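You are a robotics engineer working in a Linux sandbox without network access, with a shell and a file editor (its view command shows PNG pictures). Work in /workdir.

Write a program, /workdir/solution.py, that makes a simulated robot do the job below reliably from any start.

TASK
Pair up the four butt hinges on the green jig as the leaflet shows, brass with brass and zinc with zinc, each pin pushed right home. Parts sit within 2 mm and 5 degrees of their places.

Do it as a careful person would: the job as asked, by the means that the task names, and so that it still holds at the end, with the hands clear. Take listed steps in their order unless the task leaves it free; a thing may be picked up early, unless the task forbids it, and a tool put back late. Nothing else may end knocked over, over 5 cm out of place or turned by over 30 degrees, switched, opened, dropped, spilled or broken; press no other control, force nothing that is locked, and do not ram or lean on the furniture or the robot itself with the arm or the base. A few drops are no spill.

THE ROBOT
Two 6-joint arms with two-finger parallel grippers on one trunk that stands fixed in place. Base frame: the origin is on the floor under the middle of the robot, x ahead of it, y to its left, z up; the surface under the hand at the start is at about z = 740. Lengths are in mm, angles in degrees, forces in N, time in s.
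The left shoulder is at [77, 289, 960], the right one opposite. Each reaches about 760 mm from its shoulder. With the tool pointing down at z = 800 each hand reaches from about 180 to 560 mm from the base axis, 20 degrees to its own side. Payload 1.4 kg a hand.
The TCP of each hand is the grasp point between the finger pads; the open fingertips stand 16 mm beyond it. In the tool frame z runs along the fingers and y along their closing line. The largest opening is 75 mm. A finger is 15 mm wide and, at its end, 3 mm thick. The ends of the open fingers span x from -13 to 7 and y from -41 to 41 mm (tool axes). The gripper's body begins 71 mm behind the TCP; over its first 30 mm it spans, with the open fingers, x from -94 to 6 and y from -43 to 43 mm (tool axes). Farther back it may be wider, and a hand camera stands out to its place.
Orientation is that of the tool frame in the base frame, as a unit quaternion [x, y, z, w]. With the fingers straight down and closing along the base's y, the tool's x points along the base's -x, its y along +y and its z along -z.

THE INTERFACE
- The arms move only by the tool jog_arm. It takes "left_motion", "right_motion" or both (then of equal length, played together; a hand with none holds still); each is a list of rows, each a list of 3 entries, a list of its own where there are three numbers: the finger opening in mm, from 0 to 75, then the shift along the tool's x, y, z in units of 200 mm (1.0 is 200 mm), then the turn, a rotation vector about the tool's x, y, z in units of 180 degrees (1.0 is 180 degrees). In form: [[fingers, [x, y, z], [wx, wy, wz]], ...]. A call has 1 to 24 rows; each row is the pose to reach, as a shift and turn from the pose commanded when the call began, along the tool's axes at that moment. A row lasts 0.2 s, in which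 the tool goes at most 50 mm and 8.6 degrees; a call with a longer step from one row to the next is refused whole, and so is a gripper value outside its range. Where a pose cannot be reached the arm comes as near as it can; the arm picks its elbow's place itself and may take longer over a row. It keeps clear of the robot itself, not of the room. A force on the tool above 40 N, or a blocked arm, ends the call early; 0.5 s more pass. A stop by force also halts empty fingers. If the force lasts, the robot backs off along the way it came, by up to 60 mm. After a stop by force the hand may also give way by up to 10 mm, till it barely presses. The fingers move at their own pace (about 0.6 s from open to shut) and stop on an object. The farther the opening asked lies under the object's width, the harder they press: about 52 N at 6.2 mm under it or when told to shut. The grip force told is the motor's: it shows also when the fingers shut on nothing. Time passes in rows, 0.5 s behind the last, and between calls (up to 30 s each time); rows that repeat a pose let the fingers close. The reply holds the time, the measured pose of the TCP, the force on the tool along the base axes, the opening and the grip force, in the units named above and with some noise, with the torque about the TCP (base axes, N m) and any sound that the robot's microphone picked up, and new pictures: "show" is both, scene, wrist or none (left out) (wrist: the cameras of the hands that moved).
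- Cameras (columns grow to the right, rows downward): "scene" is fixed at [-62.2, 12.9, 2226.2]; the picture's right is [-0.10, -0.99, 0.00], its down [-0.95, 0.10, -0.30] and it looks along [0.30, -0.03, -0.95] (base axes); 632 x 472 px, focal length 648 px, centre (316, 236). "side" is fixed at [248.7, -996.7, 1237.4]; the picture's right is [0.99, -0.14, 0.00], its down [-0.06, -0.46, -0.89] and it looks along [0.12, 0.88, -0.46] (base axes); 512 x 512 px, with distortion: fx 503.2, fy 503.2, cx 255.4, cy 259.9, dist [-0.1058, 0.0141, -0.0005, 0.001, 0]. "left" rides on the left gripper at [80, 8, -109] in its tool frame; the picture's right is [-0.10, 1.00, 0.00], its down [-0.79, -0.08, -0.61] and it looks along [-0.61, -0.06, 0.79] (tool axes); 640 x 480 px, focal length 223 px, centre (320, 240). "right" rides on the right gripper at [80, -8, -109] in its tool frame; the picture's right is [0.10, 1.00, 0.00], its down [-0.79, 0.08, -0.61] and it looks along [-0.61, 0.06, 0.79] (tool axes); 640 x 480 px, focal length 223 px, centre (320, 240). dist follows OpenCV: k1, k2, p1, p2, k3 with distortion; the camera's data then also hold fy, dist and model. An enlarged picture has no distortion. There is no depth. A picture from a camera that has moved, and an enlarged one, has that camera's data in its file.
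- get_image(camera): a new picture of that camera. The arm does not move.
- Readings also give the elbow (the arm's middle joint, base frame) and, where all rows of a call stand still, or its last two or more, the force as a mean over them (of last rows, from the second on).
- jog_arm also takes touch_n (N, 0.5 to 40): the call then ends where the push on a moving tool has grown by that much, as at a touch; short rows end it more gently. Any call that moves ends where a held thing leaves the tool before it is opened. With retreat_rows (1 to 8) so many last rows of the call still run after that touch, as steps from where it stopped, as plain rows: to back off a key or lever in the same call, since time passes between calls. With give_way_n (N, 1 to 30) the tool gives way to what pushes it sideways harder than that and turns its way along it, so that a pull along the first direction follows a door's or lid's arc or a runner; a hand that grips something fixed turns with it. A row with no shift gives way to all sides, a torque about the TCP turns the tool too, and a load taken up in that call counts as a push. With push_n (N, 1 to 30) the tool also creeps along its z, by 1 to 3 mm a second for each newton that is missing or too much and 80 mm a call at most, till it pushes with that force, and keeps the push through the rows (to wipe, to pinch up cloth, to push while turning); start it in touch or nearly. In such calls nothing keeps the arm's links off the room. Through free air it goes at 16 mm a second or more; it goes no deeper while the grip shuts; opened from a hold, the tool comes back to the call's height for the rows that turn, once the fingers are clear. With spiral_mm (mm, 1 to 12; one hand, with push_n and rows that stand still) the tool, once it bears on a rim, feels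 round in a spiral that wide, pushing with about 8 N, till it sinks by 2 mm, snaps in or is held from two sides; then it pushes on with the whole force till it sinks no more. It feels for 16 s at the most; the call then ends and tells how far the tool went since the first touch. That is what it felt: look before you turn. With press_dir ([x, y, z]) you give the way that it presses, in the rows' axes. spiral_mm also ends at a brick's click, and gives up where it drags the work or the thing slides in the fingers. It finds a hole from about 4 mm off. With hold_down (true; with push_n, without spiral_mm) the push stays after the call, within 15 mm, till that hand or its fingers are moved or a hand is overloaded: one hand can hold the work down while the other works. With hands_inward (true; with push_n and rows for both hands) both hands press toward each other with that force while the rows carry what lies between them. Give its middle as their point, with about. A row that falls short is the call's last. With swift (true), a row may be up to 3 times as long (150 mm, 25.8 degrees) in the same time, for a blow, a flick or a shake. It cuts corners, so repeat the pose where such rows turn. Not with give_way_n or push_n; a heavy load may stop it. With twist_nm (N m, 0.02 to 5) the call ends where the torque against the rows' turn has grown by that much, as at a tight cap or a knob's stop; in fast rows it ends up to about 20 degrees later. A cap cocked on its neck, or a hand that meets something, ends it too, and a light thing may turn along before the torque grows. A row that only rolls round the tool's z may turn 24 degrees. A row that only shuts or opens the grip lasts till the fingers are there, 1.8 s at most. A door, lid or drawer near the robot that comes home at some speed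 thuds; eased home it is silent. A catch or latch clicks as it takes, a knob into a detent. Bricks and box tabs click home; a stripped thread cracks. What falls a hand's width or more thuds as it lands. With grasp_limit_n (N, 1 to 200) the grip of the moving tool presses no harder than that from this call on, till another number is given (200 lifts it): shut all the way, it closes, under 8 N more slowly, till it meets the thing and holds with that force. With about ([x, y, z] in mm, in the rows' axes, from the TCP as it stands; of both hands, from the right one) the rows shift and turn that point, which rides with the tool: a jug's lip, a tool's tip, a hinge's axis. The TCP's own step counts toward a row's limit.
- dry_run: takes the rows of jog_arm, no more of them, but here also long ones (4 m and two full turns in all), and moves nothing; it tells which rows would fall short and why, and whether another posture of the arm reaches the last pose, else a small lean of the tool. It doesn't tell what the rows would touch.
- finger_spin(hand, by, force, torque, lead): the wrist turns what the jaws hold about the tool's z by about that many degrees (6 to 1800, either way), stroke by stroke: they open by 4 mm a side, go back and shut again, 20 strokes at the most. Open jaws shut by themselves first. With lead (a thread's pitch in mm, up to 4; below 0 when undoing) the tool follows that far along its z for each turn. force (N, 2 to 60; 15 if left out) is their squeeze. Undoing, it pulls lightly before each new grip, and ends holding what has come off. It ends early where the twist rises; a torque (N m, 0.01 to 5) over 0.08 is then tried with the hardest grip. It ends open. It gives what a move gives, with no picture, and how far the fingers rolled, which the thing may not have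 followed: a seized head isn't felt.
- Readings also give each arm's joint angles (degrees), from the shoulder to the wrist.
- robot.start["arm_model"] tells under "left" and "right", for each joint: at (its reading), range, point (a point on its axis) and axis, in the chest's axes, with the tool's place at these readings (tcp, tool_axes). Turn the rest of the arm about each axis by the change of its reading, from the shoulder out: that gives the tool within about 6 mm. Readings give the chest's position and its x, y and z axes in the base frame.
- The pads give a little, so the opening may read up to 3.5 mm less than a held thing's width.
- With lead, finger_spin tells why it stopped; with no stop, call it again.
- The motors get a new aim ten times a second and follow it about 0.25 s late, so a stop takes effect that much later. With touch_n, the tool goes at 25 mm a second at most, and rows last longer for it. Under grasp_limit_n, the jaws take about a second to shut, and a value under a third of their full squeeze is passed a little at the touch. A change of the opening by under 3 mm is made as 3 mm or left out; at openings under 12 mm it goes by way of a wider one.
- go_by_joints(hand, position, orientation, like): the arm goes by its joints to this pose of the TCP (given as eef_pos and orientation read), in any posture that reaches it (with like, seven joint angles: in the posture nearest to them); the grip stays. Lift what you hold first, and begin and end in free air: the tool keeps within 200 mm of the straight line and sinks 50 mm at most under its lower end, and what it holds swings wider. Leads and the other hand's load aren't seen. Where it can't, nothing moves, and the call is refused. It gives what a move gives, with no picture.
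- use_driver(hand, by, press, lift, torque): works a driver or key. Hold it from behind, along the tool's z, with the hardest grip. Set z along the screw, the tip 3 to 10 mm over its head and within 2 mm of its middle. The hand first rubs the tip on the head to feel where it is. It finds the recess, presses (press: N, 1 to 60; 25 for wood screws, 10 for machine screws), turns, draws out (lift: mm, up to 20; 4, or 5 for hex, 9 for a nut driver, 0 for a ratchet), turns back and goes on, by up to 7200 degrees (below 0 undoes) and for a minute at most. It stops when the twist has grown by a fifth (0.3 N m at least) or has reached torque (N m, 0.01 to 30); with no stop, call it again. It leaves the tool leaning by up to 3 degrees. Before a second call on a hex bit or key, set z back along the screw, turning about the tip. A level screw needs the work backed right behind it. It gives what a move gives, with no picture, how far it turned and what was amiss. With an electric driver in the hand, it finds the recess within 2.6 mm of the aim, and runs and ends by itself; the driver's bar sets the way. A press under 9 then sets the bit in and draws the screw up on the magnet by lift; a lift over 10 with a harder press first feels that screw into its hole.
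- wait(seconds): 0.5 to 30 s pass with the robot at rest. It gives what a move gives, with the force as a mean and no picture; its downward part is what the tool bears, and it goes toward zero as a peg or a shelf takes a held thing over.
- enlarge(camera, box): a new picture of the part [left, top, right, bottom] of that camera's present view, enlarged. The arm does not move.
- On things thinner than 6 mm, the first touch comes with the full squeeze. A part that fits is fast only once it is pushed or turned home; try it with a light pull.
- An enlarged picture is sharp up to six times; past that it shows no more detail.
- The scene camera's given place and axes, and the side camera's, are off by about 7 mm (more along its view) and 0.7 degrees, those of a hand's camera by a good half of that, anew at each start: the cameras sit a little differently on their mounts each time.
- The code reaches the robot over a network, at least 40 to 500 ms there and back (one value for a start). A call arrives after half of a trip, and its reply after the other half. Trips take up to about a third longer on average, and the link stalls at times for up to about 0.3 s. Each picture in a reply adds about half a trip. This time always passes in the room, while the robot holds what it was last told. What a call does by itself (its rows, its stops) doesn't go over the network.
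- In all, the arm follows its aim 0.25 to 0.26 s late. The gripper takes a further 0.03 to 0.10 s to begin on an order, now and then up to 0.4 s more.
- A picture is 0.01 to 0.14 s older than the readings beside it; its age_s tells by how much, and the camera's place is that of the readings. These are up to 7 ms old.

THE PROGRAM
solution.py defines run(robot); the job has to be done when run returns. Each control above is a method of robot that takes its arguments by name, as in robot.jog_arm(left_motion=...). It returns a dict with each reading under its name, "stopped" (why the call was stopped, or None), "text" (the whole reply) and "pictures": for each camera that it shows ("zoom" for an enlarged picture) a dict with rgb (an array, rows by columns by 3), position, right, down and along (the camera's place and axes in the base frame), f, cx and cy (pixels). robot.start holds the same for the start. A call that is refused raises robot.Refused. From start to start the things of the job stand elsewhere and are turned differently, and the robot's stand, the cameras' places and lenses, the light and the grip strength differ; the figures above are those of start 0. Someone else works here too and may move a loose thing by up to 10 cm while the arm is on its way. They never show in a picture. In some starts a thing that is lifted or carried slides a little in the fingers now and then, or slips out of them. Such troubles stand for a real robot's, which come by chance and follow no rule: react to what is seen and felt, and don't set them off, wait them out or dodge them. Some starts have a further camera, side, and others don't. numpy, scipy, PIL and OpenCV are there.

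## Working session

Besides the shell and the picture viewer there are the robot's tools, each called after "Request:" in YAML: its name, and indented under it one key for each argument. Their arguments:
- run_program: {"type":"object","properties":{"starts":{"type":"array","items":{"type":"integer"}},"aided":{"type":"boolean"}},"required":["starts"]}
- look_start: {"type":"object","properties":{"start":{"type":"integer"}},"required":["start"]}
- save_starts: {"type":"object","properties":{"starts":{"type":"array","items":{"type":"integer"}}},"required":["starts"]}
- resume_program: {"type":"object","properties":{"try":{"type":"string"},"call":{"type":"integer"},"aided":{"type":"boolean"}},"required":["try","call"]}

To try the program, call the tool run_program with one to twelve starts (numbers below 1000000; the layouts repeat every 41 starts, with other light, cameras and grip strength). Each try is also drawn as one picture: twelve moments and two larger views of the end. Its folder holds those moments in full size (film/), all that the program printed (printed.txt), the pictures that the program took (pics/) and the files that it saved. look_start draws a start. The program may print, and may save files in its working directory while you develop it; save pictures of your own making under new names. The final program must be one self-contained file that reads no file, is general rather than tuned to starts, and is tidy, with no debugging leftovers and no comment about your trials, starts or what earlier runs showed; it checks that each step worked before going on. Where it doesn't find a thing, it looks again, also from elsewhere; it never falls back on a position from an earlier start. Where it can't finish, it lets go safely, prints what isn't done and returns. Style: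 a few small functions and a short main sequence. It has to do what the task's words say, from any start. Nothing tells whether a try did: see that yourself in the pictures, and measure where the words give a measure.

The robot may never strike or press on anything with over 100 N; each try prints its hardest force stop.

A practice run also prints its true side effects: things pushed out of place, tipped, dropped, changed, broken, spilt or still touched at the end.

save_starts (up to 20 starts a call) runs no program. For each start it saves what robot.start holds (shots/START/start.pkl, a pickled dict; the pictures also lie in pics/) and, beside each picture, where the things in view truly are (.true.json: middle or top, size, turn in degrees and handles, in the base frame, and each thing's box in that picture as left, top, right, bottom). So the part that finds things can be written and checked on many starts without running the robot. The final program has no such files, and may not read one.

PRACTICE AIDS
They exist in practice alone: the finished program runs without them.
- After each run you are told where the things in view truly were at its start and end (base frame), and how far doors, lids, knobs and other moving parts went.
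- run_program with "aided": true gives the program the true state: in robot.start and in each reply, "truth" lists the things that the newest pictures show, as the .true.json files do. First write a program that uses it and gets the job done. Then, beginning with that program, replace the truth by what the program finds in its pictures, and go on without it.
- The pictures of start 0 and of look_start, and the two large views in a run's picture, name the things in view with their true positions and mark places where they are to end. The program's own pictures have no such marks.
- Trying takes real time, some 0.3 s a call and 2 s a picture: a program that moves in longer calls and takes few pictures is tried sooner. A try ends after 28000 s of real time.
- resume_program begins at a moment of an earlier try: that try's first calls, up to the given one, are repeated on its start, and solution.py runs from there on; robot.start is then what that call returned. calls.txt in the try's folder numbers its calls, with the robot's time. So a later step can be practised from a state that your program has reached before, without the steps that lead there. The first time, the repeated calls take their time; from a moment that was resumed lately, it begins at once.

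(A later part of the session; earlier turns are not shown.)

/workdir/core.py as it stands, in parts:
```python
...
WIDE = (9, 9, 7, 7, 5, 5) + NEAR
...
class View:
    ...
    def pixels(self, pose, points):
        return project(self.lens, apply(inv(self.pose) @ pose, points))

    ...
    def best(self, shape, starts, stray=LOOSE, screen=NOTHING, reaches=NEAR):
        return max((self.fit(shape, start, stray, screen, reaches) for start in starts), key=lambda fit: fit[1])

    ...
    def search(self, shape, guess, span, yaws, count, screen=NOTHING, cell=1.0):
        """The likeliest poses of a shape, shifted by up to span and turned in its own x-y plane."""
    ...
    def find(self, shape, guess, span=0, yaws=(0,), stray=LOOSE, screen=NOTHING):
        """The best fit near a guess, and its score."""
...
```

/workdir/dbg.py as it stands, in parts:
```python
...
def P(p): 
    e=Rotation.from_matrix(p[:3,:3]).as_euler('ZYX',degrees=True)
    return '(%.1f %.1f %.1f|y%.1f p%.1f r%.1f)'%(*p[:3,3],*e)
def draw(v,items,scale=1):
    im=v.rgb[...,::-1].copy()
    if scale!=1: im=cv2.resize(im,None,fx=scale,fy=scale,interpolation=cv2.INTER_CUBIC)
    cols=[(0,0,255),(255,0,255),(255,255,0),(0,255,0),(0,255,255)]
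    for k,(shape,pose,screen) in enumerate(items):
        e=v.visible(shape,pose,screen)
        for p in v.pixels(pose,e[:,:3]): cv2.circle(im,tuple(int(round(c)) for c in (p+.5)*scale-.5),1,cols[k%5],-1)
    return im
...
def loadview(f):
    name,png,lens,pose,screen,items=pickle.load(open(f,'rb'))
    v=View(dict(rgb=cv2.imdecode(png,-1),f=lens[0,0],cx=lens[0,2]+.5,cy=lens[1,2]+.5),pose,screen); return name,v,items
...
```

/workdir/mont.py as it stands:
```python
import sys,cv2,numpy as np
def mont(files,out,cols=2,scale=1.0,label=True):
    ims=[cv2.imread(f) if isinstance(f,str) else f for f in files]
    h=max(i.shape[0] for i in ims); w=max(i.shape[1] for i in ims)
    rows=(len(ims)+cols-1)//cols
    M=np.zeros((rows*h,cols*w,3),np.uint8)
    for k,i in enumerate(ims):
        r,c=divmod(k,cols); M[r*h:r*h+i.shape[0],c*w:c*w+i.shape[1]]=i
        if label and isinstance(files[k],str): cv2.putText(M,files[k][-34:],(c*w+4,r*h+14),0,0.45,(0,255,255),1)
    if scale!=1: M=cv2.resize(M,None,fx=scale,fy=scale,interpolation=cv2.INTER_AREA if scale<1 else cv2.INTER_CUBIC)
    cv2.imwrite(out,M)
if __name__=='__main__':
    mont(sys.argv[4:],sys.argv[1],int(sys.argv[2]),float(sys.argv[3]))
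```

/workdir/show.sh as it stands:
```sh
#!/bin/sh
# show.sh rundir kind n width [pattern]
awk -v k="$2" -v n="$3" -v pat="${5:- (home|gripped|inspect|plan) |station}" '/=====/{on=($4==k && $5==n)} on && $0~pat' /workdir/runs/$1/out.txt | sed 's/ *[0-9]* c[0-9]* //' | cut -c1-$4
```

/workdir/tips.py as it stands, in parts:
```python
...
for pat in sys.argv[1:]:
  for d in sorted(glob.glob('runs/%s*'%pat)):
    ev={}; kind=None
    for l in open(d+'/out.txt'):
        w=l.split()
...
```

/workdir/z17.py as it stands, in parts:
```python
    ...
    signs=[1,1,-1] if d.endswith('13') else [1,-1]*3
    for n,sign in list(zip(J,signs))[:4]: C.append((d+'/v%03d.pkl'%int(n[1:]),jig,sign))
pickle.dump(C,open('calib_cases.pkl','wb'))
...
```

View /workdir/m.png

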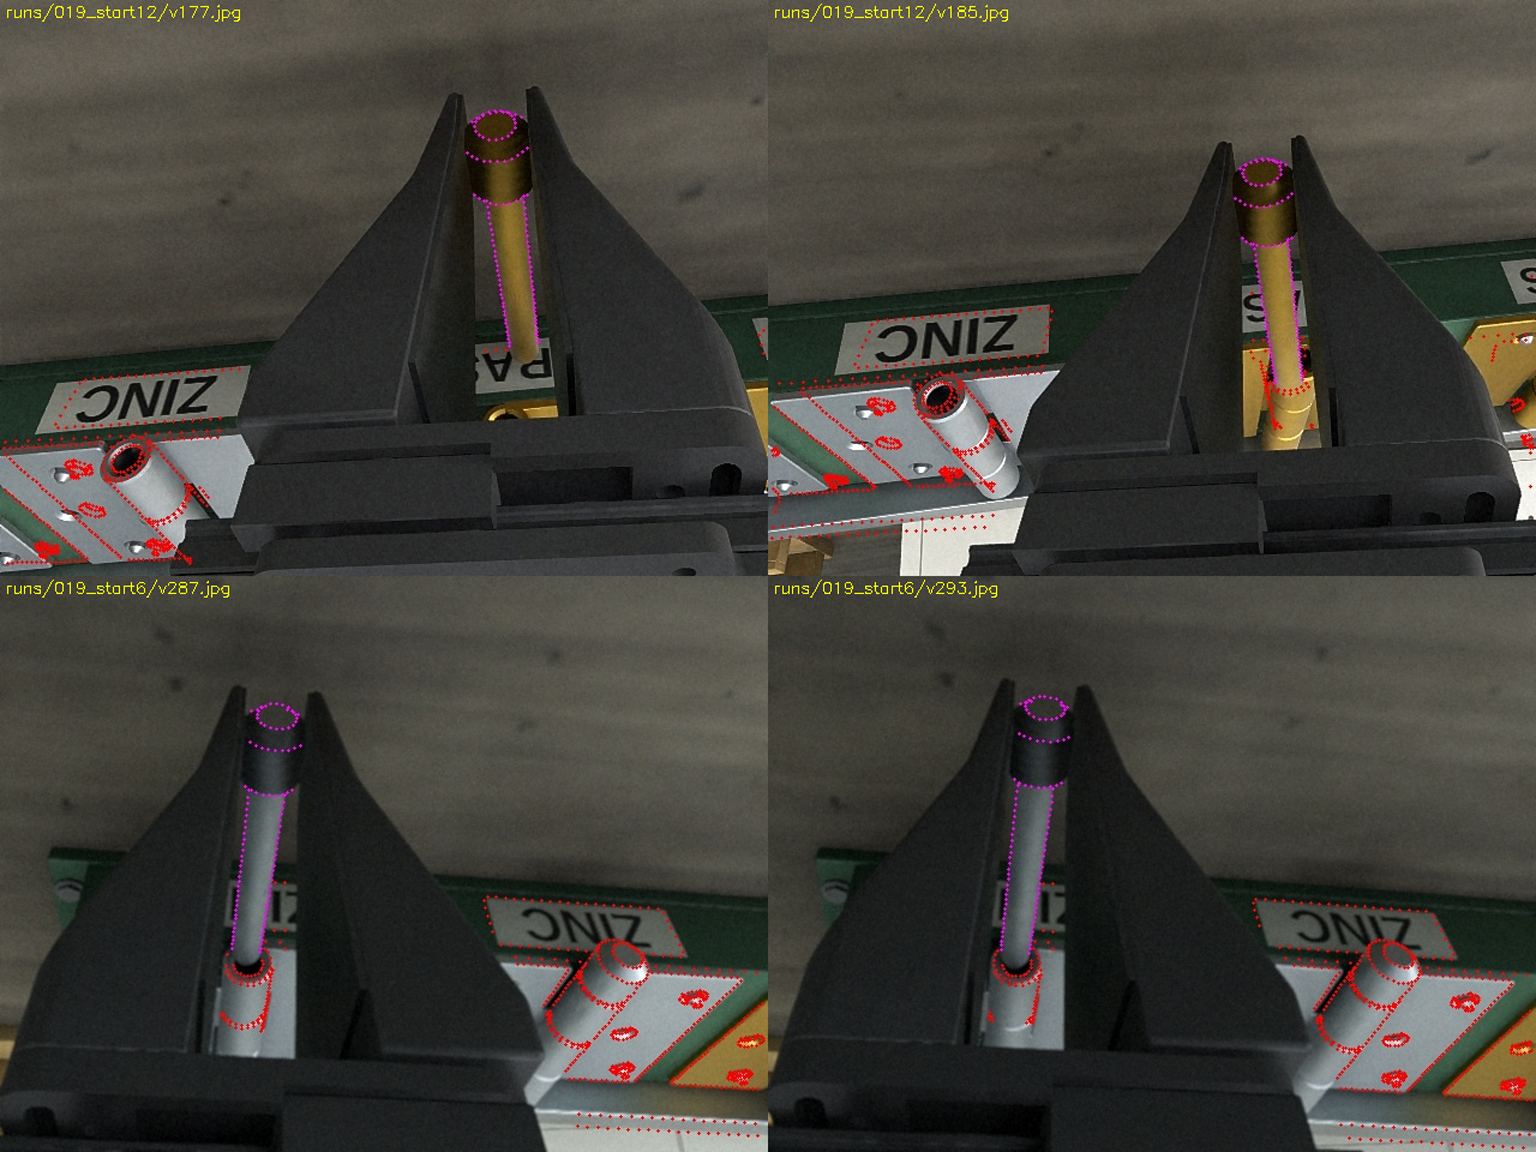

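```bash
cd /workdir && cat > z19.py <<'EOF'
from dbg import *
import glob
d='runs/019_start12'
prev=loadview(d+'/v175.pkl'); print(prev[0])
L=[l.split() for l in open(d+'/out.txt')]
H=[int(w[3][1:]) for w in L if len(w)>3 and w[2]=='home']
good=[h for h in H if h<177]
# last estimate of the left arm before #177
for l in open(d+'/out.txt'):
    if '=====' in l or ' inspect' in l: print(l.rstrip()[:70]) if 'pin 0' in l or 'pin 1' in l else 0
last=max(good); g0=loadview(d+'/v%03d.pkl'%last)[2][0][1]; print(last,P(g0))
for n in [h for h in H if 177<=h<=197]:
    _,v,it=loadview(d+'/v%03d.pkl'%n); work,jig,screen=it[0]; out=[]
    for g in (g0,jig):
        t=time.time()
        a=v.find(work,g,10,screen=screen)
        b=v.best(work,[g]+v.search(work,g,20,(-3,0,3),3,screen,1.5),screen=screen,reaches=WIDE)
        out.append('%.2f %.2f %s %.1fs'%(a[1],b[1],P(b[0]),time.time()-t))
    print(n,*out)
EOF
python3 z19.py; python3 - <<'EOF'
import glob,re,numpy as np
S={}
for d in glob.glob('/workdir/runs/01[79]_*'):
    for l in open(d+'/out.txt'):
        w=l.split()
        if len(w)>3 and w[2]=='=====': k=w[3]
        if len(w)>3 and w[2] in('home','held','locate','inspect'):
            m=re.search(r'\) (\d\.\d\d)',l); S.setdefault((w[2],k),[]).append(float(m.group(1)))
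for k,v in sorted(S.items()): print(k,len(v),np.sort(v)[[0,1,2,len(v)//20,len(v)//4,len(v)//2]])
EOF
```

```text
held
 498 c257 =====  pin 0
 558 c289 =====  pin 1
168 (438.6 -62.8 778.3|y-0.5 p-5.7 r-0.6)
177 0.33 0.59 (432.8 -68.1 785.4|y-0.6 p-5.1 r-2.8) 4.6s 0.40 0.34 (430.4 -67.0 788.2|y7.7 p-7.8 r1.7) 4.5s
179 0.24 0.43 (443.8 -74.3 782.1|y-0.7 p-5.9 r-3.8) 4.7s 0.32 0.37 (426.9 -64.6 789.5|y9.3 p-6.7 r0.9) 4.7s
181 0.23 0.39 (452.0 -77.0 779.3|y-1.7 p-6.7 r-3.8) 4.8s 0.31 0.35 (428.4 -65.0 788.2|y8.6 p-6.4 r0.7) 4.8s
183 0.27 0.43 (441.7 -73.0 782.1|y-1.1 p-5.3 r-3.9) 4.8s 0.32 0.37 (427.7 -64.8 787.5|y8.2 p-5.5 r-0.0) 4.7s
185 0.27 0.40 (441.5 -72.1 781.6|y-0.9 p-5.5 r-3.9) 4.9s 0.30 0.30 (429.5 -64.6 791.5|y8.5 p-10.7 r3.3) 4.7s
187 0.27 0.38 (448.5 -75.4 780.6|y-0.9 p-6.0 r-4.0) 4.7s 0.33 0.39 (426.3 -63.4 788.2|y8.6 p-5.4 r-0.1) 4.5s
189 0.24 0.33 (452.0 -75.1 782.1|y7.8 p-8.3 r-0.2) 4.6s 0.38 0.38 (425.4 -63.9 789.0|y7.4 p-5.2 r-0.6) 4.4s
191 0.25 0.31 (459.5 -75.4 779.4|y6.8 p-9.1 r-0.7) 4.7s 0.43 0.61 (430.6 -68.9 787.2|y-0.5 p-4.4 r-3.4) 4.6s
193 0.25 0.57 (436.5 -70.1 785.8|y-0.7 p-5.1 r-3.4) 4.7s 0.40 0.40 (426.7 -63.5 790.6|y7.5 p-6.0 r0.4) 4.8s
195 0.25 0.40 (450.0 -77.0 780.7|y-0.5 p-6.6 r-3.9) 4.2s 0.39 0.39 (425.7 -63.1 790.5|y8.2 p-5.8 r0.4) 3.9s
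197 0.30 0.33 (453.3 -74.9 781.0|y7.5 p-9.8 r0.6) 4.4s 0.62 0.62 (431.1 -68.0 787.1|y-0.4 p-4.5 r-3.1) 4.5s
('held', 'one') 434 [0.61 0.64 0.66 0.69 0.79 0.82]
('held', 'pin') 268 [0.52 0.57 0.59 0.63 0.72 0.77]
('held', 'two') 243 [0.62 0.62 0.63 0.65 0.76 0.8 ]
('home', 'one') 411 [0.53 0.54 0.56 0.6  0.68 0.7 ]
('home', 'pin') 354 [0.3  0.31 0.32 0.5  0.58 0.61]
('home', 'two') 220 [0.58 0.59 0.59 0.62 0.69 0.71]
('inspect', 'one') 41 [0.64 0.64 0.64 0.64 0.67 0.69]
('inspect', 'pin') 46 [0.34 0.42 0.43 0.43 0.53 0.58]
('inspect', 'two') 44 [0.67 0.67 0.69 0.69 0.75 0.76]
('locate', 'one') 122 [0.69 0.69 0.71 0.76 0.79 0.82]
('locate', 'pin') 93 [0.5  0.55 0.58 0.71 0.78 0.83]
('locate', 'two') 115 [0.4  0.67 0.67 0.69 0.78 0.81]
```

```bash
cd /workdir && sh show.sh 019_start10 pin 1 112 ' (home|inspect) ' | tail -5; sh show.sh 019_start5 pin 0 112 ' (home|inspect) ' | tail -7; cat > z20.py <<'EOF'
from dbg import *
from mont import mont
import glob
ims=[]
for d in sorted(glob.glob('runs/%s*'%sys.argv[1])):
    part=None
    for l in open(d+'/out.txt'):
        w=l.split()
        if len(w)<4: continue
        if w[2]=='=====': part=(w[3],int(w[4]))
        if w[2]=='inspect' and part[0]=='pin':
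            _,v,it=loadview(d+'/v%03d.pkl'%int(w[3][1:])); _,pose,screen=it[0]
            im=draw(v,it,3); c=v.pixels(pose,[[-5,0,0]])[0]*3; im=cv2.getRectSubPix(im,(300,300),tuple(map(float,c)))
            cv2.putText(im,'%s/%d %s %s'%(d[14:],part[1],w[4][1:],w[-1]),(3,290),0,.8,(0,255,0),2); ims.append(im)
mont(ims,'m.png',7,.74)
EOF
python3 z20.py 019
```

```text
home #169 (-18.7 0.1 -0.4|y0.0 p-0.6 r0.3) 0.64 (437.4 51.4 768.8|y0.1 p0.1 r-0.2)
home #170 (1.5 2.2 -0.5|y0.2 p-0.0 r0.1) 0.67 (435.7 49.1 769.4|y-0.1 p0.1 r-0.3)
inspect #171 (-1.4 -0.0 0.0|y-0.0 p0.0 r-0.0) 0.54
home #172 (-0.3 -0.0 -0.2|y-0.1 p0.1 r-0.0) 0.65 (436.1 49.2 769.6|y-0.0 p0.1 r-0.3)
inspect #173 (-0.5 -0.3 0.0|y0.0 p0.0 r-0.0) 0.34
home #236 (-21.7 -0.4 -0.3|y0.2 p0.2 r0.1) 0.66 (489.2 48.5 770.5|y0.3 p0.2 r0.0)
home #237 (0.2 0.9 -1.2|y0.1 p0.3 r0.1) 0.69 (488.7 47.5 772.3|y0.2 p-0.2 r-0.1)
inspect #238 (-1.2 -0.2 0.0|y0.0 p0.0 r0.0) 0.62
home #239 (0.7 1.8 0.2|y0.2 p-0.0 r0.0) 0.69 (487.6 45.6 772.2|y0.0 p-0.1 r-0.1)
inspect #240 (-5.9 0.0 0.0|y0.0 p0.0 r0.0) 0.64
home #241 (-0.4 -0.6 0.0|y0.0 p-0.1 r-0.1) 0.68 (487.9 46.2 771.8|y0.0 p-0.0 r-0.0)
inspect #242 (-0.4 -0.3 0.0|y0.0 p-0.0 r-0.0) 0.54
```

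View /workdir/m.png

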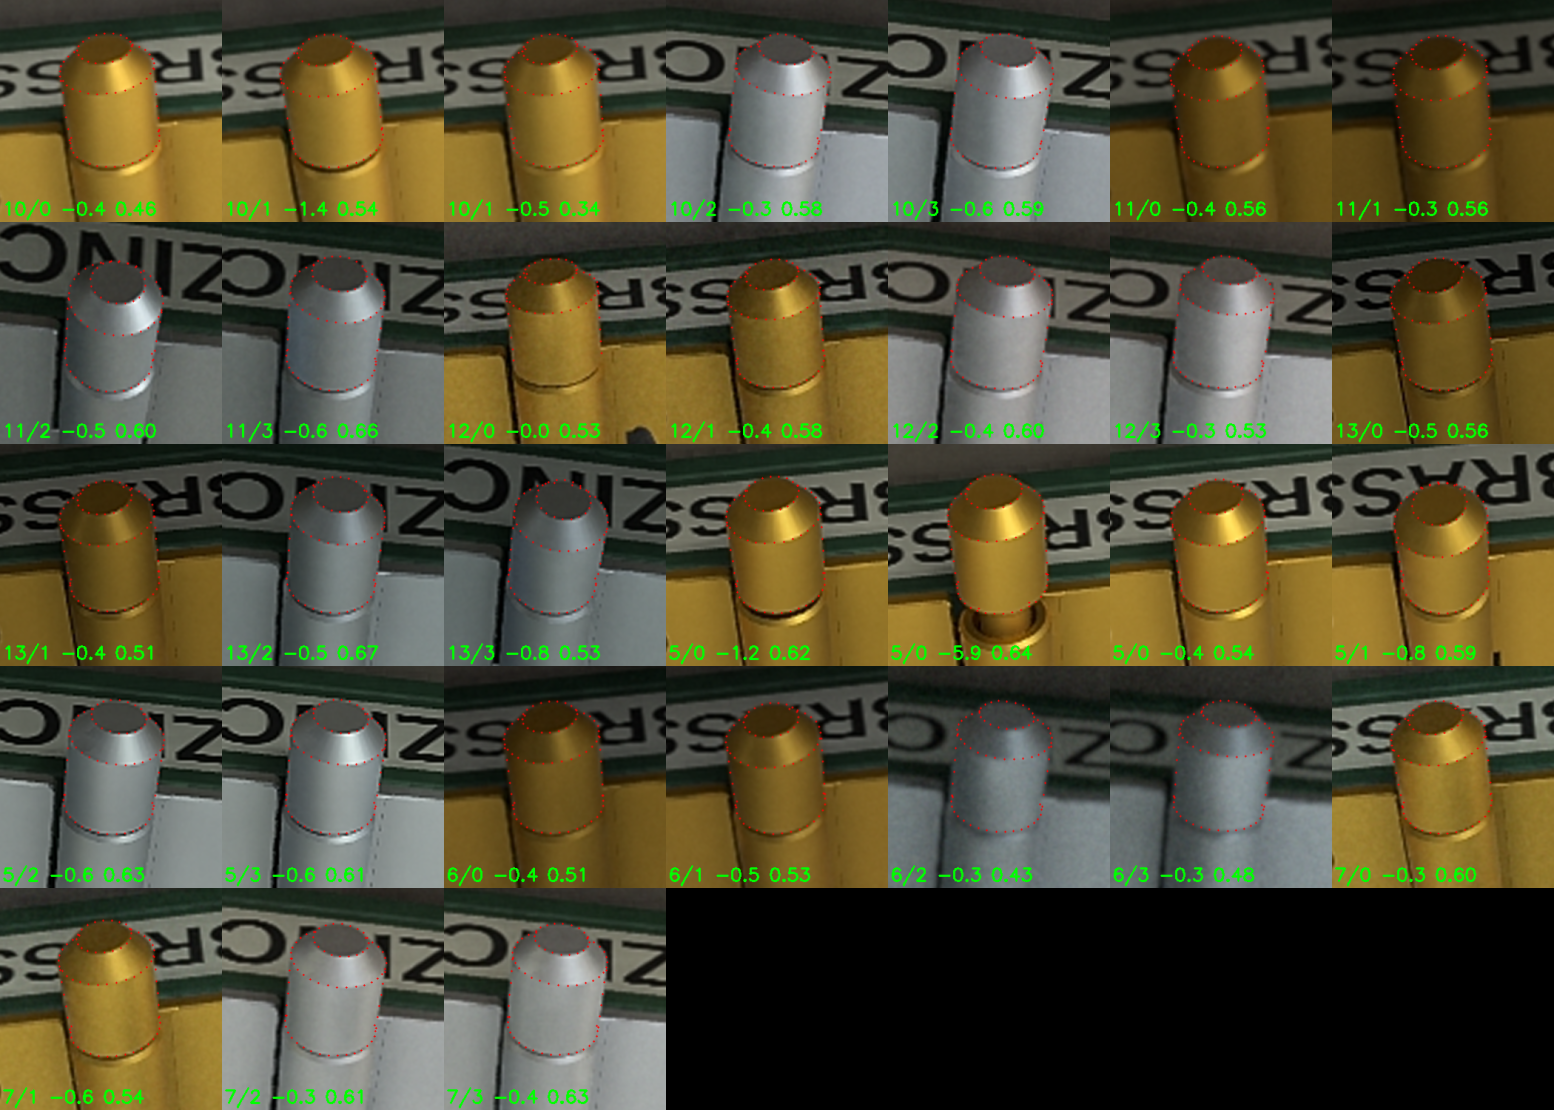

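```bash
cd /workdir && cat build.sh && wc -l parts/*.py && cat parts/a_geometry.py
```

```text
cd /workdir; cat parts/*.py > core.py
  232 parts/a_geometry.py
  176 parts/b_vision.py
  173 parts/c_arm.py
  172 parts/d_bench.py
  297 parts/e_job.py
 1050 total
"""Pair four butt hinges on the jig: two-knuckle leaves, one-knuckle leaves, then pins.

The parts are found in the scene camera's picture. Near them, models of their edges are fitted to
the hand camera's pictures, and the hand is steered by what it sees, not by the arm's readings.

Lengths are in mm, angles in degrees, and a pose is a 4x4 matrix. A leaf's frame, like the jig's,
has x along the hinge's axis (away from the robot) and its origin under the middle of that axis.
A pin's frame has x toward its tip and its origin on the axis, at the head's shoulder.
"""
from collections import namedtuple
from contextlib import suppress
from copy import copy
from itertools import product

import cv2
import numpy as np
from numpy.linalg import inv, norm
from scipy.spatial import ConvexHull
from scipy.spatial.transform import Rotation

TABLE = 740.0            # height of the bench
JIG_HEIGHT = 30.0
STATION_PITCH = 106.4
PEG_HEIGHT = 5.6
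HALF_LENGTH = 38.0       # of a leaf
PLATE = 2.8              # thickness of a leaf
KNUCKLE = 7.2            # radius of a knuckle, and height of the hinge's axis
PIN_LENGTH = 75.0        # from the shoulder to the tip
PIN_HEAD = 15.6
REST_HEIGHT = 26.0       # of a pin's axis on its rest
FINGERTIP = 16.0         # how far the fingers stand beyond the TCP
HOLES = {"two": [(26, 36.1), (-26, 36.1), (0, 25.1)], "one": [(26, -25.1), (-26, -25.1), (0, -36.1)]}
KNUCKLES = {"two": [(13.0, 38.0), (-38.0, -13.0)], "one": [(-12.5, 12.5)]}


class Trouble(Exception):
    """A step did not work."""


# ---------------------------------------------------------------- poses

def frame(x=0.0, y=0.0, z=0.0, yaw=0.0, pitch=0.0, roll=0.0):
    return rigid(Rotation.from_euler("ZYX", [yaw, pitch, roll], degrees=True).as_matrix(), (x, y, z))


def rigid(rotation, position):
    pose = np.eye(4)
    pose[:3, :3], pose[:3, 3] = rotation, position
    return pose


def spin(vector):
    """The rotation matrix of a rotation vector in radians."""
    return Rotation.from_rotvec(vector).as_matrix()


def turn_of(pose):
    return Rotation.from_matrix(pose[..., :3, :3]).as_rotvec(degrees=True)


def yaw_of(pose):
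    return np.degrees(np.arctan2(pose[1, 0], pose[0, 0]))


def apply(pose, points):
    return np.asarray(points, float) @ pose[:3, :3].T + pose[:3, 3]


def offset(a, b):
    """How far one pose lies from another: mm along, and degrees about, its axes."""
    return np.abs(np.r_[(inv(a) @ b)[:3, 3], turn_of(inv(a) @ b)])


def apart(a, b):
    """The distance between two poses, seen from above."""
    return norm(a[:2, 3] - b[:2, 3])


# ---------------------------------------------------------------- shapes

def line(a, b, step=2.0, face=(0, 0, 0)):
    """Edge samples: rows of point, tangent and the normal of a face that has to be in view."""
    a, b = np.array(a, float), np.array(b, float)
    count = max(2, int(norm(b - a) / step))
    points = a + (np.arange(count)[:, None] + 0.5) / count * (b - a)
    return np.hstack([points, np.tile(np.r_[(b - a) / norm(b - a), face], (count, 1))])


def loop(corners, face=(0, 0, 0)):
    return np.vstack([line(a, b, 3.0, face) for a, b in zip(corners, np.roll(corners, 1, 0))])


def ring(centre, radius, axis, count, face=(0, 0)):
    """Edge samples of a circle about a frame's axis; face has an axial and a radial part."""
    along, u, v = np.roll(np.eye(3), -axis, 0)
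    angle = np.arange(count)[:, None] * 2 * np.pi / count
    out = np.cos(angle) * u + np.sin(angle) * v
    return np.hstack([centre + radius * out, np.cross(along, out), face[0] * along + face[1] * out])


def hull(points):
    """A convex solid, as its planes."""
    return np.unique(ConvexHull(points).equations.round(4), axis=0)


def block(*spans):
    return hull(list(product(*spans)))


def barrel(x0, x1, z, radius):
    return hull(np.vstack([ring((x, 0, z), radius, 0, 16)[:, :3] for x in (x0, x1)]))


class Shape:
    """Sharp edges, cylinders (whose outline depends on the view) and solids that hide them."""

    def __init__(self, edges=(), rods=(), solids=()):
        self.edges, self.rods, self.solids = np.vstack([np.zeros((0, 9)), *edges]), list(rods), list(solids)

    def __add__(self, other):
        return Shape([self.edges, other.edges], self.rods + other.rods, self.solids + other.solids)

    def at(self, pose):
        edges = (self.edges.reshape(-1, 3) @ pose[:3, :3].T).reshape(-1, 9)
        edges[:, :3] += pose[:3, 3]
        rods = [(apply(pose, a), apply(pose, b), radius) for a, b, radius in self.rods]
        return Shape([edges], rods, [planes @ inv(pose) for planes in self.solids])

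    def contains(self, points, margin=0.0):
        inside = [(points @ p[:, :3].T + p[:, 3] < margin).all(-1) for p in self.solids]
        return np.any([np.zeros(points.shape[:-1], bool)] + inside, 0)

    def hides(self, points, eye, margin):
        hidden = np.zeros(len(points), bool)
        for planes in self.solids:
            near, far = (p @ planes[:, :3].T + planes[:, 3] - margin for p in (eye, points))
            cut = near / np.where(near == far, 1e-9, near - far)
            enter = np.where(near > 0, np.where(far < 0, cut, 2), 0).max(1)
            hidden |= enter < np.where((near <= 0) & (far > 0), cut, 1).min(1)
        return hidden

    def outline(self, eye):
        """The edge samples that can be seen from the eye."""
        edges = [self.edges]
        for a, b, radius in self.rods:
            along = np.subtract(b, a) / norm(np.subtract(b, a))
            toward = eye - a - along * (along @ (eye - a))
            cos = min(radius / norm(toward), 1.0)
            for sin in (np.sqrt(1 - cos ** 2), -np.sqrt(1 - cos ** 2)):
                side = radius / norm(toward) * (cos * toward + sin * np.cross(along, toward))
                edges.append(line(a + side, b + side))
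        edges = np.vstack(edges)
        edges = edges[((eye - edges[:, :3]) * edges[:, 6:]).sum(1) >= 0]
        return edges[~self.hides(edges[:, :3], eye, -0.3)]


def leaf_shape(kind):
    side = 1 if kind == "two" else -1
    inner, outer, top, end = 8.5 * side, 46.1 * side, PLATE - 0.6, HALF_LENGTH
    edges = [line((1 - end, outer, top), (end - 1, outer, top))]
    edges += [line((x, inner + side, top), (x, outer - side, top)) for x in (-end, end)]
    for x0, x1 in KNUCKLES["one" if kind == "two" else "two"]:
        edges.append(line((x0 + 1, inner, top), (x1 - 1, inner, top)))
    for x, y in HOLES[kind]:
        edges += [ring((x, y, PLATE), 4.0, 2, 20), ring((x, y, PLATE - 1.45), 2.7, 2, 16, (0.7, -0.72))]
    rods, solids = [], [block((-end, end), (inner, outer), (0, PLATE - 1.3))]
    for x0, x1 in KNUCKLES[kind]:
        rods.append(((x0 + 1, 0, KNUCKLE), (x1 - 1, 0, KNUCKLE), KNUCKLE + 0.1))
        solids.append(barrel(x0 + 0.7, x1 - 0.7, KNUCKLE, KNUCKLE))
        for x, out in ((x0, -1), (x1, 1)):
            edges += [ring((x - 0.7 * out, 0, KNUCKLE), KNUCKLE + 0.1, 0, 24, (0, 1)),
                      ring((x, 0, KNUCKLE), KNUCKLE - 0.6, 0, 24, (out, 0)),
                      ring((x - 0.9 * out, 0, KNUCKLE), 4.3, 0, 24, (out, -0.5))]
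    return Shape(edges, rods, solids)


def pin_shape():
    edges = [ring((-PIN_HEAD, 0, 0), 4.0, 0, 20), ring((-12.5, 0, 0), 7.0, 0, 32),
             ring((0, 0, 0), 7.0, 0, 32), ring((PIN_LENGTH - 0.4, 0, 0), 2.3, 0, 16, (1, 1))]
    rods = [((-12.5, 0, 0), (0, 0, 0), 7.0), ((1, 0, 0), (70, 0, 0), 4.0)]
    return Shape(edges, rods, [barrel(-PIN_HEAD, 0, 0, 4), barrel(-12.5, 0, 0, 7), barrel(0, 70, 0, 4)])


def station(number):
    """A hinge's place in the jig's frame, counted from the left."""
    return frame(y=(1.5 - number) * STATION_PITCH)


def jig_shape():
    front, fence, back, top, end = -38.0, 42.4, 53.9, 13.2, 212.7
    edges = [line((x, -end, z), (x, end, z), 4) for x, z in ((front, 0), (fence, top), (back, top))]
    for y in (-end, end):
        edges += [line((front, y, 0), (fence, y, 0)), line((fence, y, top), (back, y, top))]
    rods = []
    for middle in (station(number)[1, 3] for number in range(4)):
        label = [(front, middle + y, z) for y, z in ((-30.4, -4), (30.4, -4), (30.4, -22), (-30.4, -22))]
        edges.append(loop(label, (-1, 0, 0)))
        for x, y in np.add(HOLES["two"][:2] + HOLES["one"][:2], (0, middle)):
            edges += [ring((x, y, 3.9), 2.6, 2, 20, (0.7, 0.7)), ring((x, y, PEG_HEIGHT), 1.07, 2, 8),
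                      ring((x, y, 0), 2.6, 2, 16, (0, 1))]
            rods.append(((x, y, 0), (x, y, 3.9), 2.6))
    solids = [block((front, back), (-end, end), (-JIG_HEIGHT, 0)), block((fence, back), (-end, end), (0, top))]
    return Shape(edges, rods, solids)


def rest_shape():
    """The wooden rest with two pins on it; its origin is on the bench."""
    edges, solids = [], []
    for x0, x1, top in ((-40, 40, 6), (-23, -13, REST_HEIGHT), (19, 29, REST_HEIGHT)):
        edges.append(loop([(x0, -50, top), (x1, -50, top), (x1, 50, top), (x0, 50, top)]))
        solids.append(block((x0, x1), (-50, 50), (0, top)))
    return sum((pin_shape().at(frame(-35.2, y, REST_HEIGHT)) for y in (25, -25)), Shape(edges, (), solids))


def finger_shape(gap):
    """Both fingers and the gripper's body, in the tool's frame."""
    edges, solids = [], [block((-94, 6), (-30, 30), (-110, -61))]
    for side in (1, -1):
        def at(x, thickness, z):
            return x, side * (gap / 2 + thickness), z
        edges += [line(at(6, 2.8, 15), at(6, 7.4, -10.9), 1.5), line(at(6, 7.4, -10.9), at(6, 12.1, -22), 1.5),
                  line(at(6, 0.4, 16), at(6, 1.6, 16), 0.3), line(at(4, 0, 16), at(-4, 0, 16), 1),
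                  line(at(-9.2, 0, 14), at(-27.3, 0.7, -8), 1.5)]
        neck = [at(-27, 0.7, -9), at(6, 1, -11), at(6, 7.4, -11)]
        solids += [hull(neck + [at(6, 3.5, -68), at(-75, 3, -68), at(-75, 3, -60), at(6, 25, -68), at(6, 25, -52)]),
                   hull(neck + [at(x, thickness, 16) for x in (6, -7) for thickness in (0, 2.7)])]
    return Shape(edges, (), solids)


SHAPES = {"two": leaf_shape("two"), "one": leaf_shape("one"), "pin": pin_shape(), "rest": rest_shape()}
JIG = jig_shape()
NOTHING = Shape()
```

```bash
cd /workdir && cat parts/b_vision.py
```

```text
# ---------------------------------------------------------------- seeing

LOOSE = (10, 10, 10, 5, 5, 5)        # how far a fit may stray from its guess: mm along, degrees about x, y, z
LEVEL = (10, 10, 20, 0.1, 0.1, 5)
FLAT = (10, 10, 0.1, 0.1, 0.1, 5)
TILTED = (10, 10, 0.1, 10, 10, 5)
SHIFTED = (10, 10, 10, 0.3, 0.3, 0.3)
AXIAL = (10, 0.2, 0.2, 0.1, 0.1, 0.1)
NEAR = (4, 3, 2, 1.5, 1, 0.8, 0.8)   # how far off, in mm, a fit seeks its edges, round by round
WIDE = (9, 9, 7, 7, 5, 5) + NEAR


def camera_pose(picture):
    axes = np.array([picture["right"], picture["down"], picture["along"]]).T
    return rigid(Rotation.from_matrix(axes).as_matrix(), picture["position"])


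def lens_of(picture):
    f = picture["f"]
    return np.array([[f, 0, picture["cx"] - 0.5], [0, f, picture["cy"] - 0.5], [0, 0, 1]])


def project(lens, points):
    return points[:, :2] / np.maximum(points[:, 2:], 1) * lens[0, 0] + lens[:2, 2]


def slopes(image):
    return cv2.Sobel(image, -1, 1, 0) / 8, cv2.Sobel(image, -1, 0, 1) / 8


class View:
    """A picture, with the pose of its camera and what is known to stand in the way."""

    def __init__(self, picture, pose, screen=NOTHING):
        self.rgb, self.lens, self.pose, self.screen = picture["rgb"], lens_of(picture), pose, screen
        self.image = cv2.GaussianBlur(16 * np.sqrt(self.rgb.astype(np.float32) + 10), (0, 0), 0.9)
        self.slopes, self.heeded = slopes(self.image), np.ones(self.rgb.shape[:2], np.float32)

    def since(self, before):
        """This view, blind to all that has stayed the same since an earlier one of the same place."""
        view, change = copy(self), norm(cv2.GaussianBlur(self.image - before.image, (0, 0), 1), axis=2)
        view.heeded = cv2.dilate(np.float32(change > 10), np.ones((5, 5)))
        view.slopes = [slope * view.heeded[..., None] for slope in self.slopes]
        return view

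    def pixels(self, pose, points):
        return project(self.lens, apply(inv(self.pose) @ pose, points))

    def visible(self, shape, pose, screen):
        """The shape's edge samples that this picture should show."""
        edges = shape.outline((inv(pose) @ self.pose)[:3, 3])
        pixels = self.pixels(pose, edges[:, :3])
        edges = edges[((pixels > 2) & (pixels < np.array(self.rgb.shape[1::-1]) - 3)).all(1)]
        return edges[~(self.screen + screen).hides(apply(pose, edges[:, :3]), self.pose[:3, 3], 0.8)]

    def nearest_edges(self, pose, edges, reach):
        """For each sample: the picture's edge within reach (pixels), its normal and its weight."""
        pixels = self.pixels(pose, edges[:, :3])
        along = self.pixels(pose, edges[:, :3] + 0.1 * edges[:, 3:6]) - pixels
        along /= norm(along, axis=1, keepdims=True) + 1e-9
        normal = along[:, ::-1] * (-1, 1)
        steps = np.arange(-reach, reach + 0.01, 0.5)
        grid = (pixels[:, None] + steps[:, None] * normal[:, None]).astype(np.float32)
        slope = np.stack([cv2.remap(s, grid, None, cv2.INTER_CUBIC) for s in self.slopes], -1)
        across, lengthwise = (norm(np.einsum("nsck,nk->nsc", slope, d), axis=2) for d in (normal, along))
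        before, here, after = across[:, :-2], across[:, 1:-1], across[:, 2:]
        peak = (here >= before) & (here > after) & (here > 2 * lengthwise[:, 1:-1]) & (here > 1.5)
        strength = peak * here / (here + 5)
        best = np.arange(len(edges)), (strength * np.exp(-2 * (steps[1:-1] / reach) ** 2)).argmax(1)
        fine = 0.25 * (before - after)[best] / np.minimum((before - 2 * here + after)[best], -1e-6)
        offset = steps[1:-1][best[1]] + np.clip(fine, -0.5, 0.5)
        return pixels + offset[:, None] * normal, normal, strength[best]

    def fit(self, shape, guess, stray=LOOSE, screen=NOTHING, reaches=NEAR):
        """The pose that lays the shape on the picture's edges, and the share of its edges found."""
        pose, stiffness = guess, np.r_[np.ones(3), np.full(3, 57.3)] / stray
        for reach in reaches:
            edges = self.visible(shape, pose, screen)
            if len(edges) < 20:
                return guess, 0.0
            points = edges[:, :3]
            scale = self.lens[0, 0] / np.median(apply(inv(self.pose) @ pose, points)[:, 2])
            reach = max(reach * scale, 2.5)
            found, normal, strength = self.nearest_edges(pose, edges, reach)
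            for _ in range(4):
                seen = inv(self.pose) @ pose
                near = apply(seen, points)
                miss = ((project(self.lens, near) - found) * normal).sum(1)
                pull = np.c_[normal, -(normal * near[:, :2]).sum(1) / near[:, 2]]
                pull = (pull * self.lens[0, 0] / near[:, 2:]) @ seen[:3, :3]
                slope = np.c_[pull, np.cross(points, pull)]
                weighted = slope.T * strength / ((reach / 4) ** 2 + miss ** 2) / 4
                moved = inv(guess) @ pose
                drift = np.r_[moved[:3, 3], np.radians(turn_of(moved))]
                step = -np.linalg.solve(weighted @ slope + np.diag(stiffness ** 2),
                                        weighted @ miss + stiffness ** 2 * drift)
                pose = pose @ rigid(spin(step[3:]), step[:3])
        return pose, float(np.mean((strength > 0) * np.exp(-(miss / 1.2) ** 2)))

    def best(self, shape, starts, stray=LOOSE, screen=NOTHING, reaches=NEAR):
        return max((self.fit(shape, start, stray, screen, reaches) for start in starts), key=lambda fit: fit[1])

    def directions(self, plane, half, cell):
        """The picture's edge directions (as doubled angles) on a square of a frame's x-y plane."""
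        to_plane = np.array([[cell / 2, 0, -half], [0, cell / 2, -half], [0, 0, 0], [0, 0, 1]])
        size = 2 * int(2 * half / cell) + 1
        warp, flags = self.lens @ (inv(self.pose) @ plane)[:3] @ to_plane, cv2.INTER_LINEAR | cv2.WARP_INVERSE_MAP
        flat = cv2.pyrDown(cv2.warpPerspective(np.dstack([self.image, self.heeded]), warp, (size, size),
                                               flags=flags, borderMode=cv2.BORDER_REPLICATE))
        dx, dy = (slope[..., :3] * flat[..., 3:] for slope in slopes(flat))
        field = np.dstack([(dx * dx - dy * dy).sum(2), (2 * dx * dy).sum(2)])
        return cv2.GaussianBlur(field / ((dx * dx + dy * dy).sum(2)[..., None] + 16), (0, 0), 0.8)

    def search(self, shape, guess, span, yaws, count, screen=NOTHING, cell=1.0):
        """The likeliest poses of a shape, shifted by up to span and turned in its own x-y plane."""
        eye = (inv(guess) @ self.pose)[:3, 3]
        shadows = []
        for yaw in yaws:
            turned = shape.at(frame(yaw=yaw))
            edges = turned.outline(eye) if span > 60 else self.visible(turned, guess, screen)
            ends = np.stack([edges[:, :3], edges[:, :3] + 0.1 * edges[:, 3:6]])
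            ends = (eye + (ends - eye) * eye[2] / (eye[2] - ends[..., 2:]))[..., :2]
            shadows.append((ends[0] / cell, 2 * np.arctan2(*(ends[1] - ends[0]).T[::-1]) + np.pi))
        size = int(max(np.abs(points).max(initial=0) for points, _ in shadows)) + 2
        shifts = int(span / cell)
        field = self.directions(guess, (shifts + size) * cell, cell)
        scores = []
        for points, angle in shadows:
            template = np.zeros((2 * size + 1, 2 * size + 1, 2), np.float32)
            np.add.at(template, tuple(np.rint(points + size).astype(int).T[::-1]), np.c_[np.cos(angle), np.sin(angle)])
            scores.append(cv2.matchTemplate(field, template, cv2.TM_CCORR) / max(len(points), 20))
        best, which, poses = np.max(scores, 0), np.argmax(scores, 0), []
        for _ in range(count):
            row, column = np.unravel_index(best.argmax(), best.shape)
            poses.append(guess @ frame((column - shifts) * cell, (row - shifts) * cell, yaw=yaws[which[row, column]]))
            cv2.circle(best, (int(column), int(row)), int(max(3, span / 30) / cell), -1, -1)
        return poses

    def find(self, shape, guess, span=0, yaws=(0,), stray=LOOSE, screen=NOTHING):
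        """The best fit near a guess, and its score."""
        pose, score = self.fit(shape, guess, stray, screen)
        if score > 0.64 and shape is not SHAPES["pin"]:
            return pose, score
        if span:
            pose, _ = self.best(shape, [pose] + self.search(shape, guess, span, yaws, 3, screen), stray, screen)
        sight = (inv(pose) @ self.pose)[:3, 3]
        nudges = [(0, 0, 0), (3, 0, 0), (-3, 0, 0), (0, 3, 0), (0, -3, 0)]
        nudges += [depth * sight / norm(sight) for depth in (-6, 6) if stray[2] > 1]
        return self.best(shape, [pose @ frame(*nudge) for nudge in nudges], stray, screen)

    def metal(self, shape, pose):
        """Tell brass from zinc by the colour of a part's round faces, where they do not glare."""
        skin = np.vstack([ring(middle, radius, 0, 16, (0, 1))
                          for a, b, radius in shape.rods for middle in np.linspace(a, b, 8)[1:-1]])
        sight = (inv(pose) @ self.pose)[:3, 3] - skin[:, :3]
        spots = self.pixels(pose, skin[(sight * skin[:, 6:]).sum(1) > 0.7 * norm(sight, axis=1), :3])
        red, _, blue = cv2.remap(self.rgb, spots.astype(np.float32)[None], None, cv2.INTER_LINEAR)[0].T + 1.0
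        return "brass" if np.median(((red - blue) / (red + blue))[red <= np.median(red)]) > 0.17 else "zinc"


def enlarged(robot, camera, pose, points):
    """An enlarged picture round some points, from a camera that stands at this pose."""
    whole = robot.start["pictures"][camera]
    size = np.array(whole["rgb"].shape[1::-1], float)
    pixels = np.clip(project(lens_of(whole), apply(inv(pose), points)), 0, size)
    half = size / 2 * np.clip((np.ptp(pixels, axis=0) / size).max(), 1 / 6, 0.99)
    centre = np.clip((pixels.min(0) + pixels.max(0)) / 2, half, size - half)
    box = [int(round(value)) for value in (*(centre - half), *(centre + half))]
    return robot.enlarge(camera=camera, box=box)["pictures"]["zoom"]


def patch(pose, dx, dy):
    """The corners of a rectangle round a pose."""
    return apply(pose, list(product((-dx, dx), (-dy, dy), (0,))))
```

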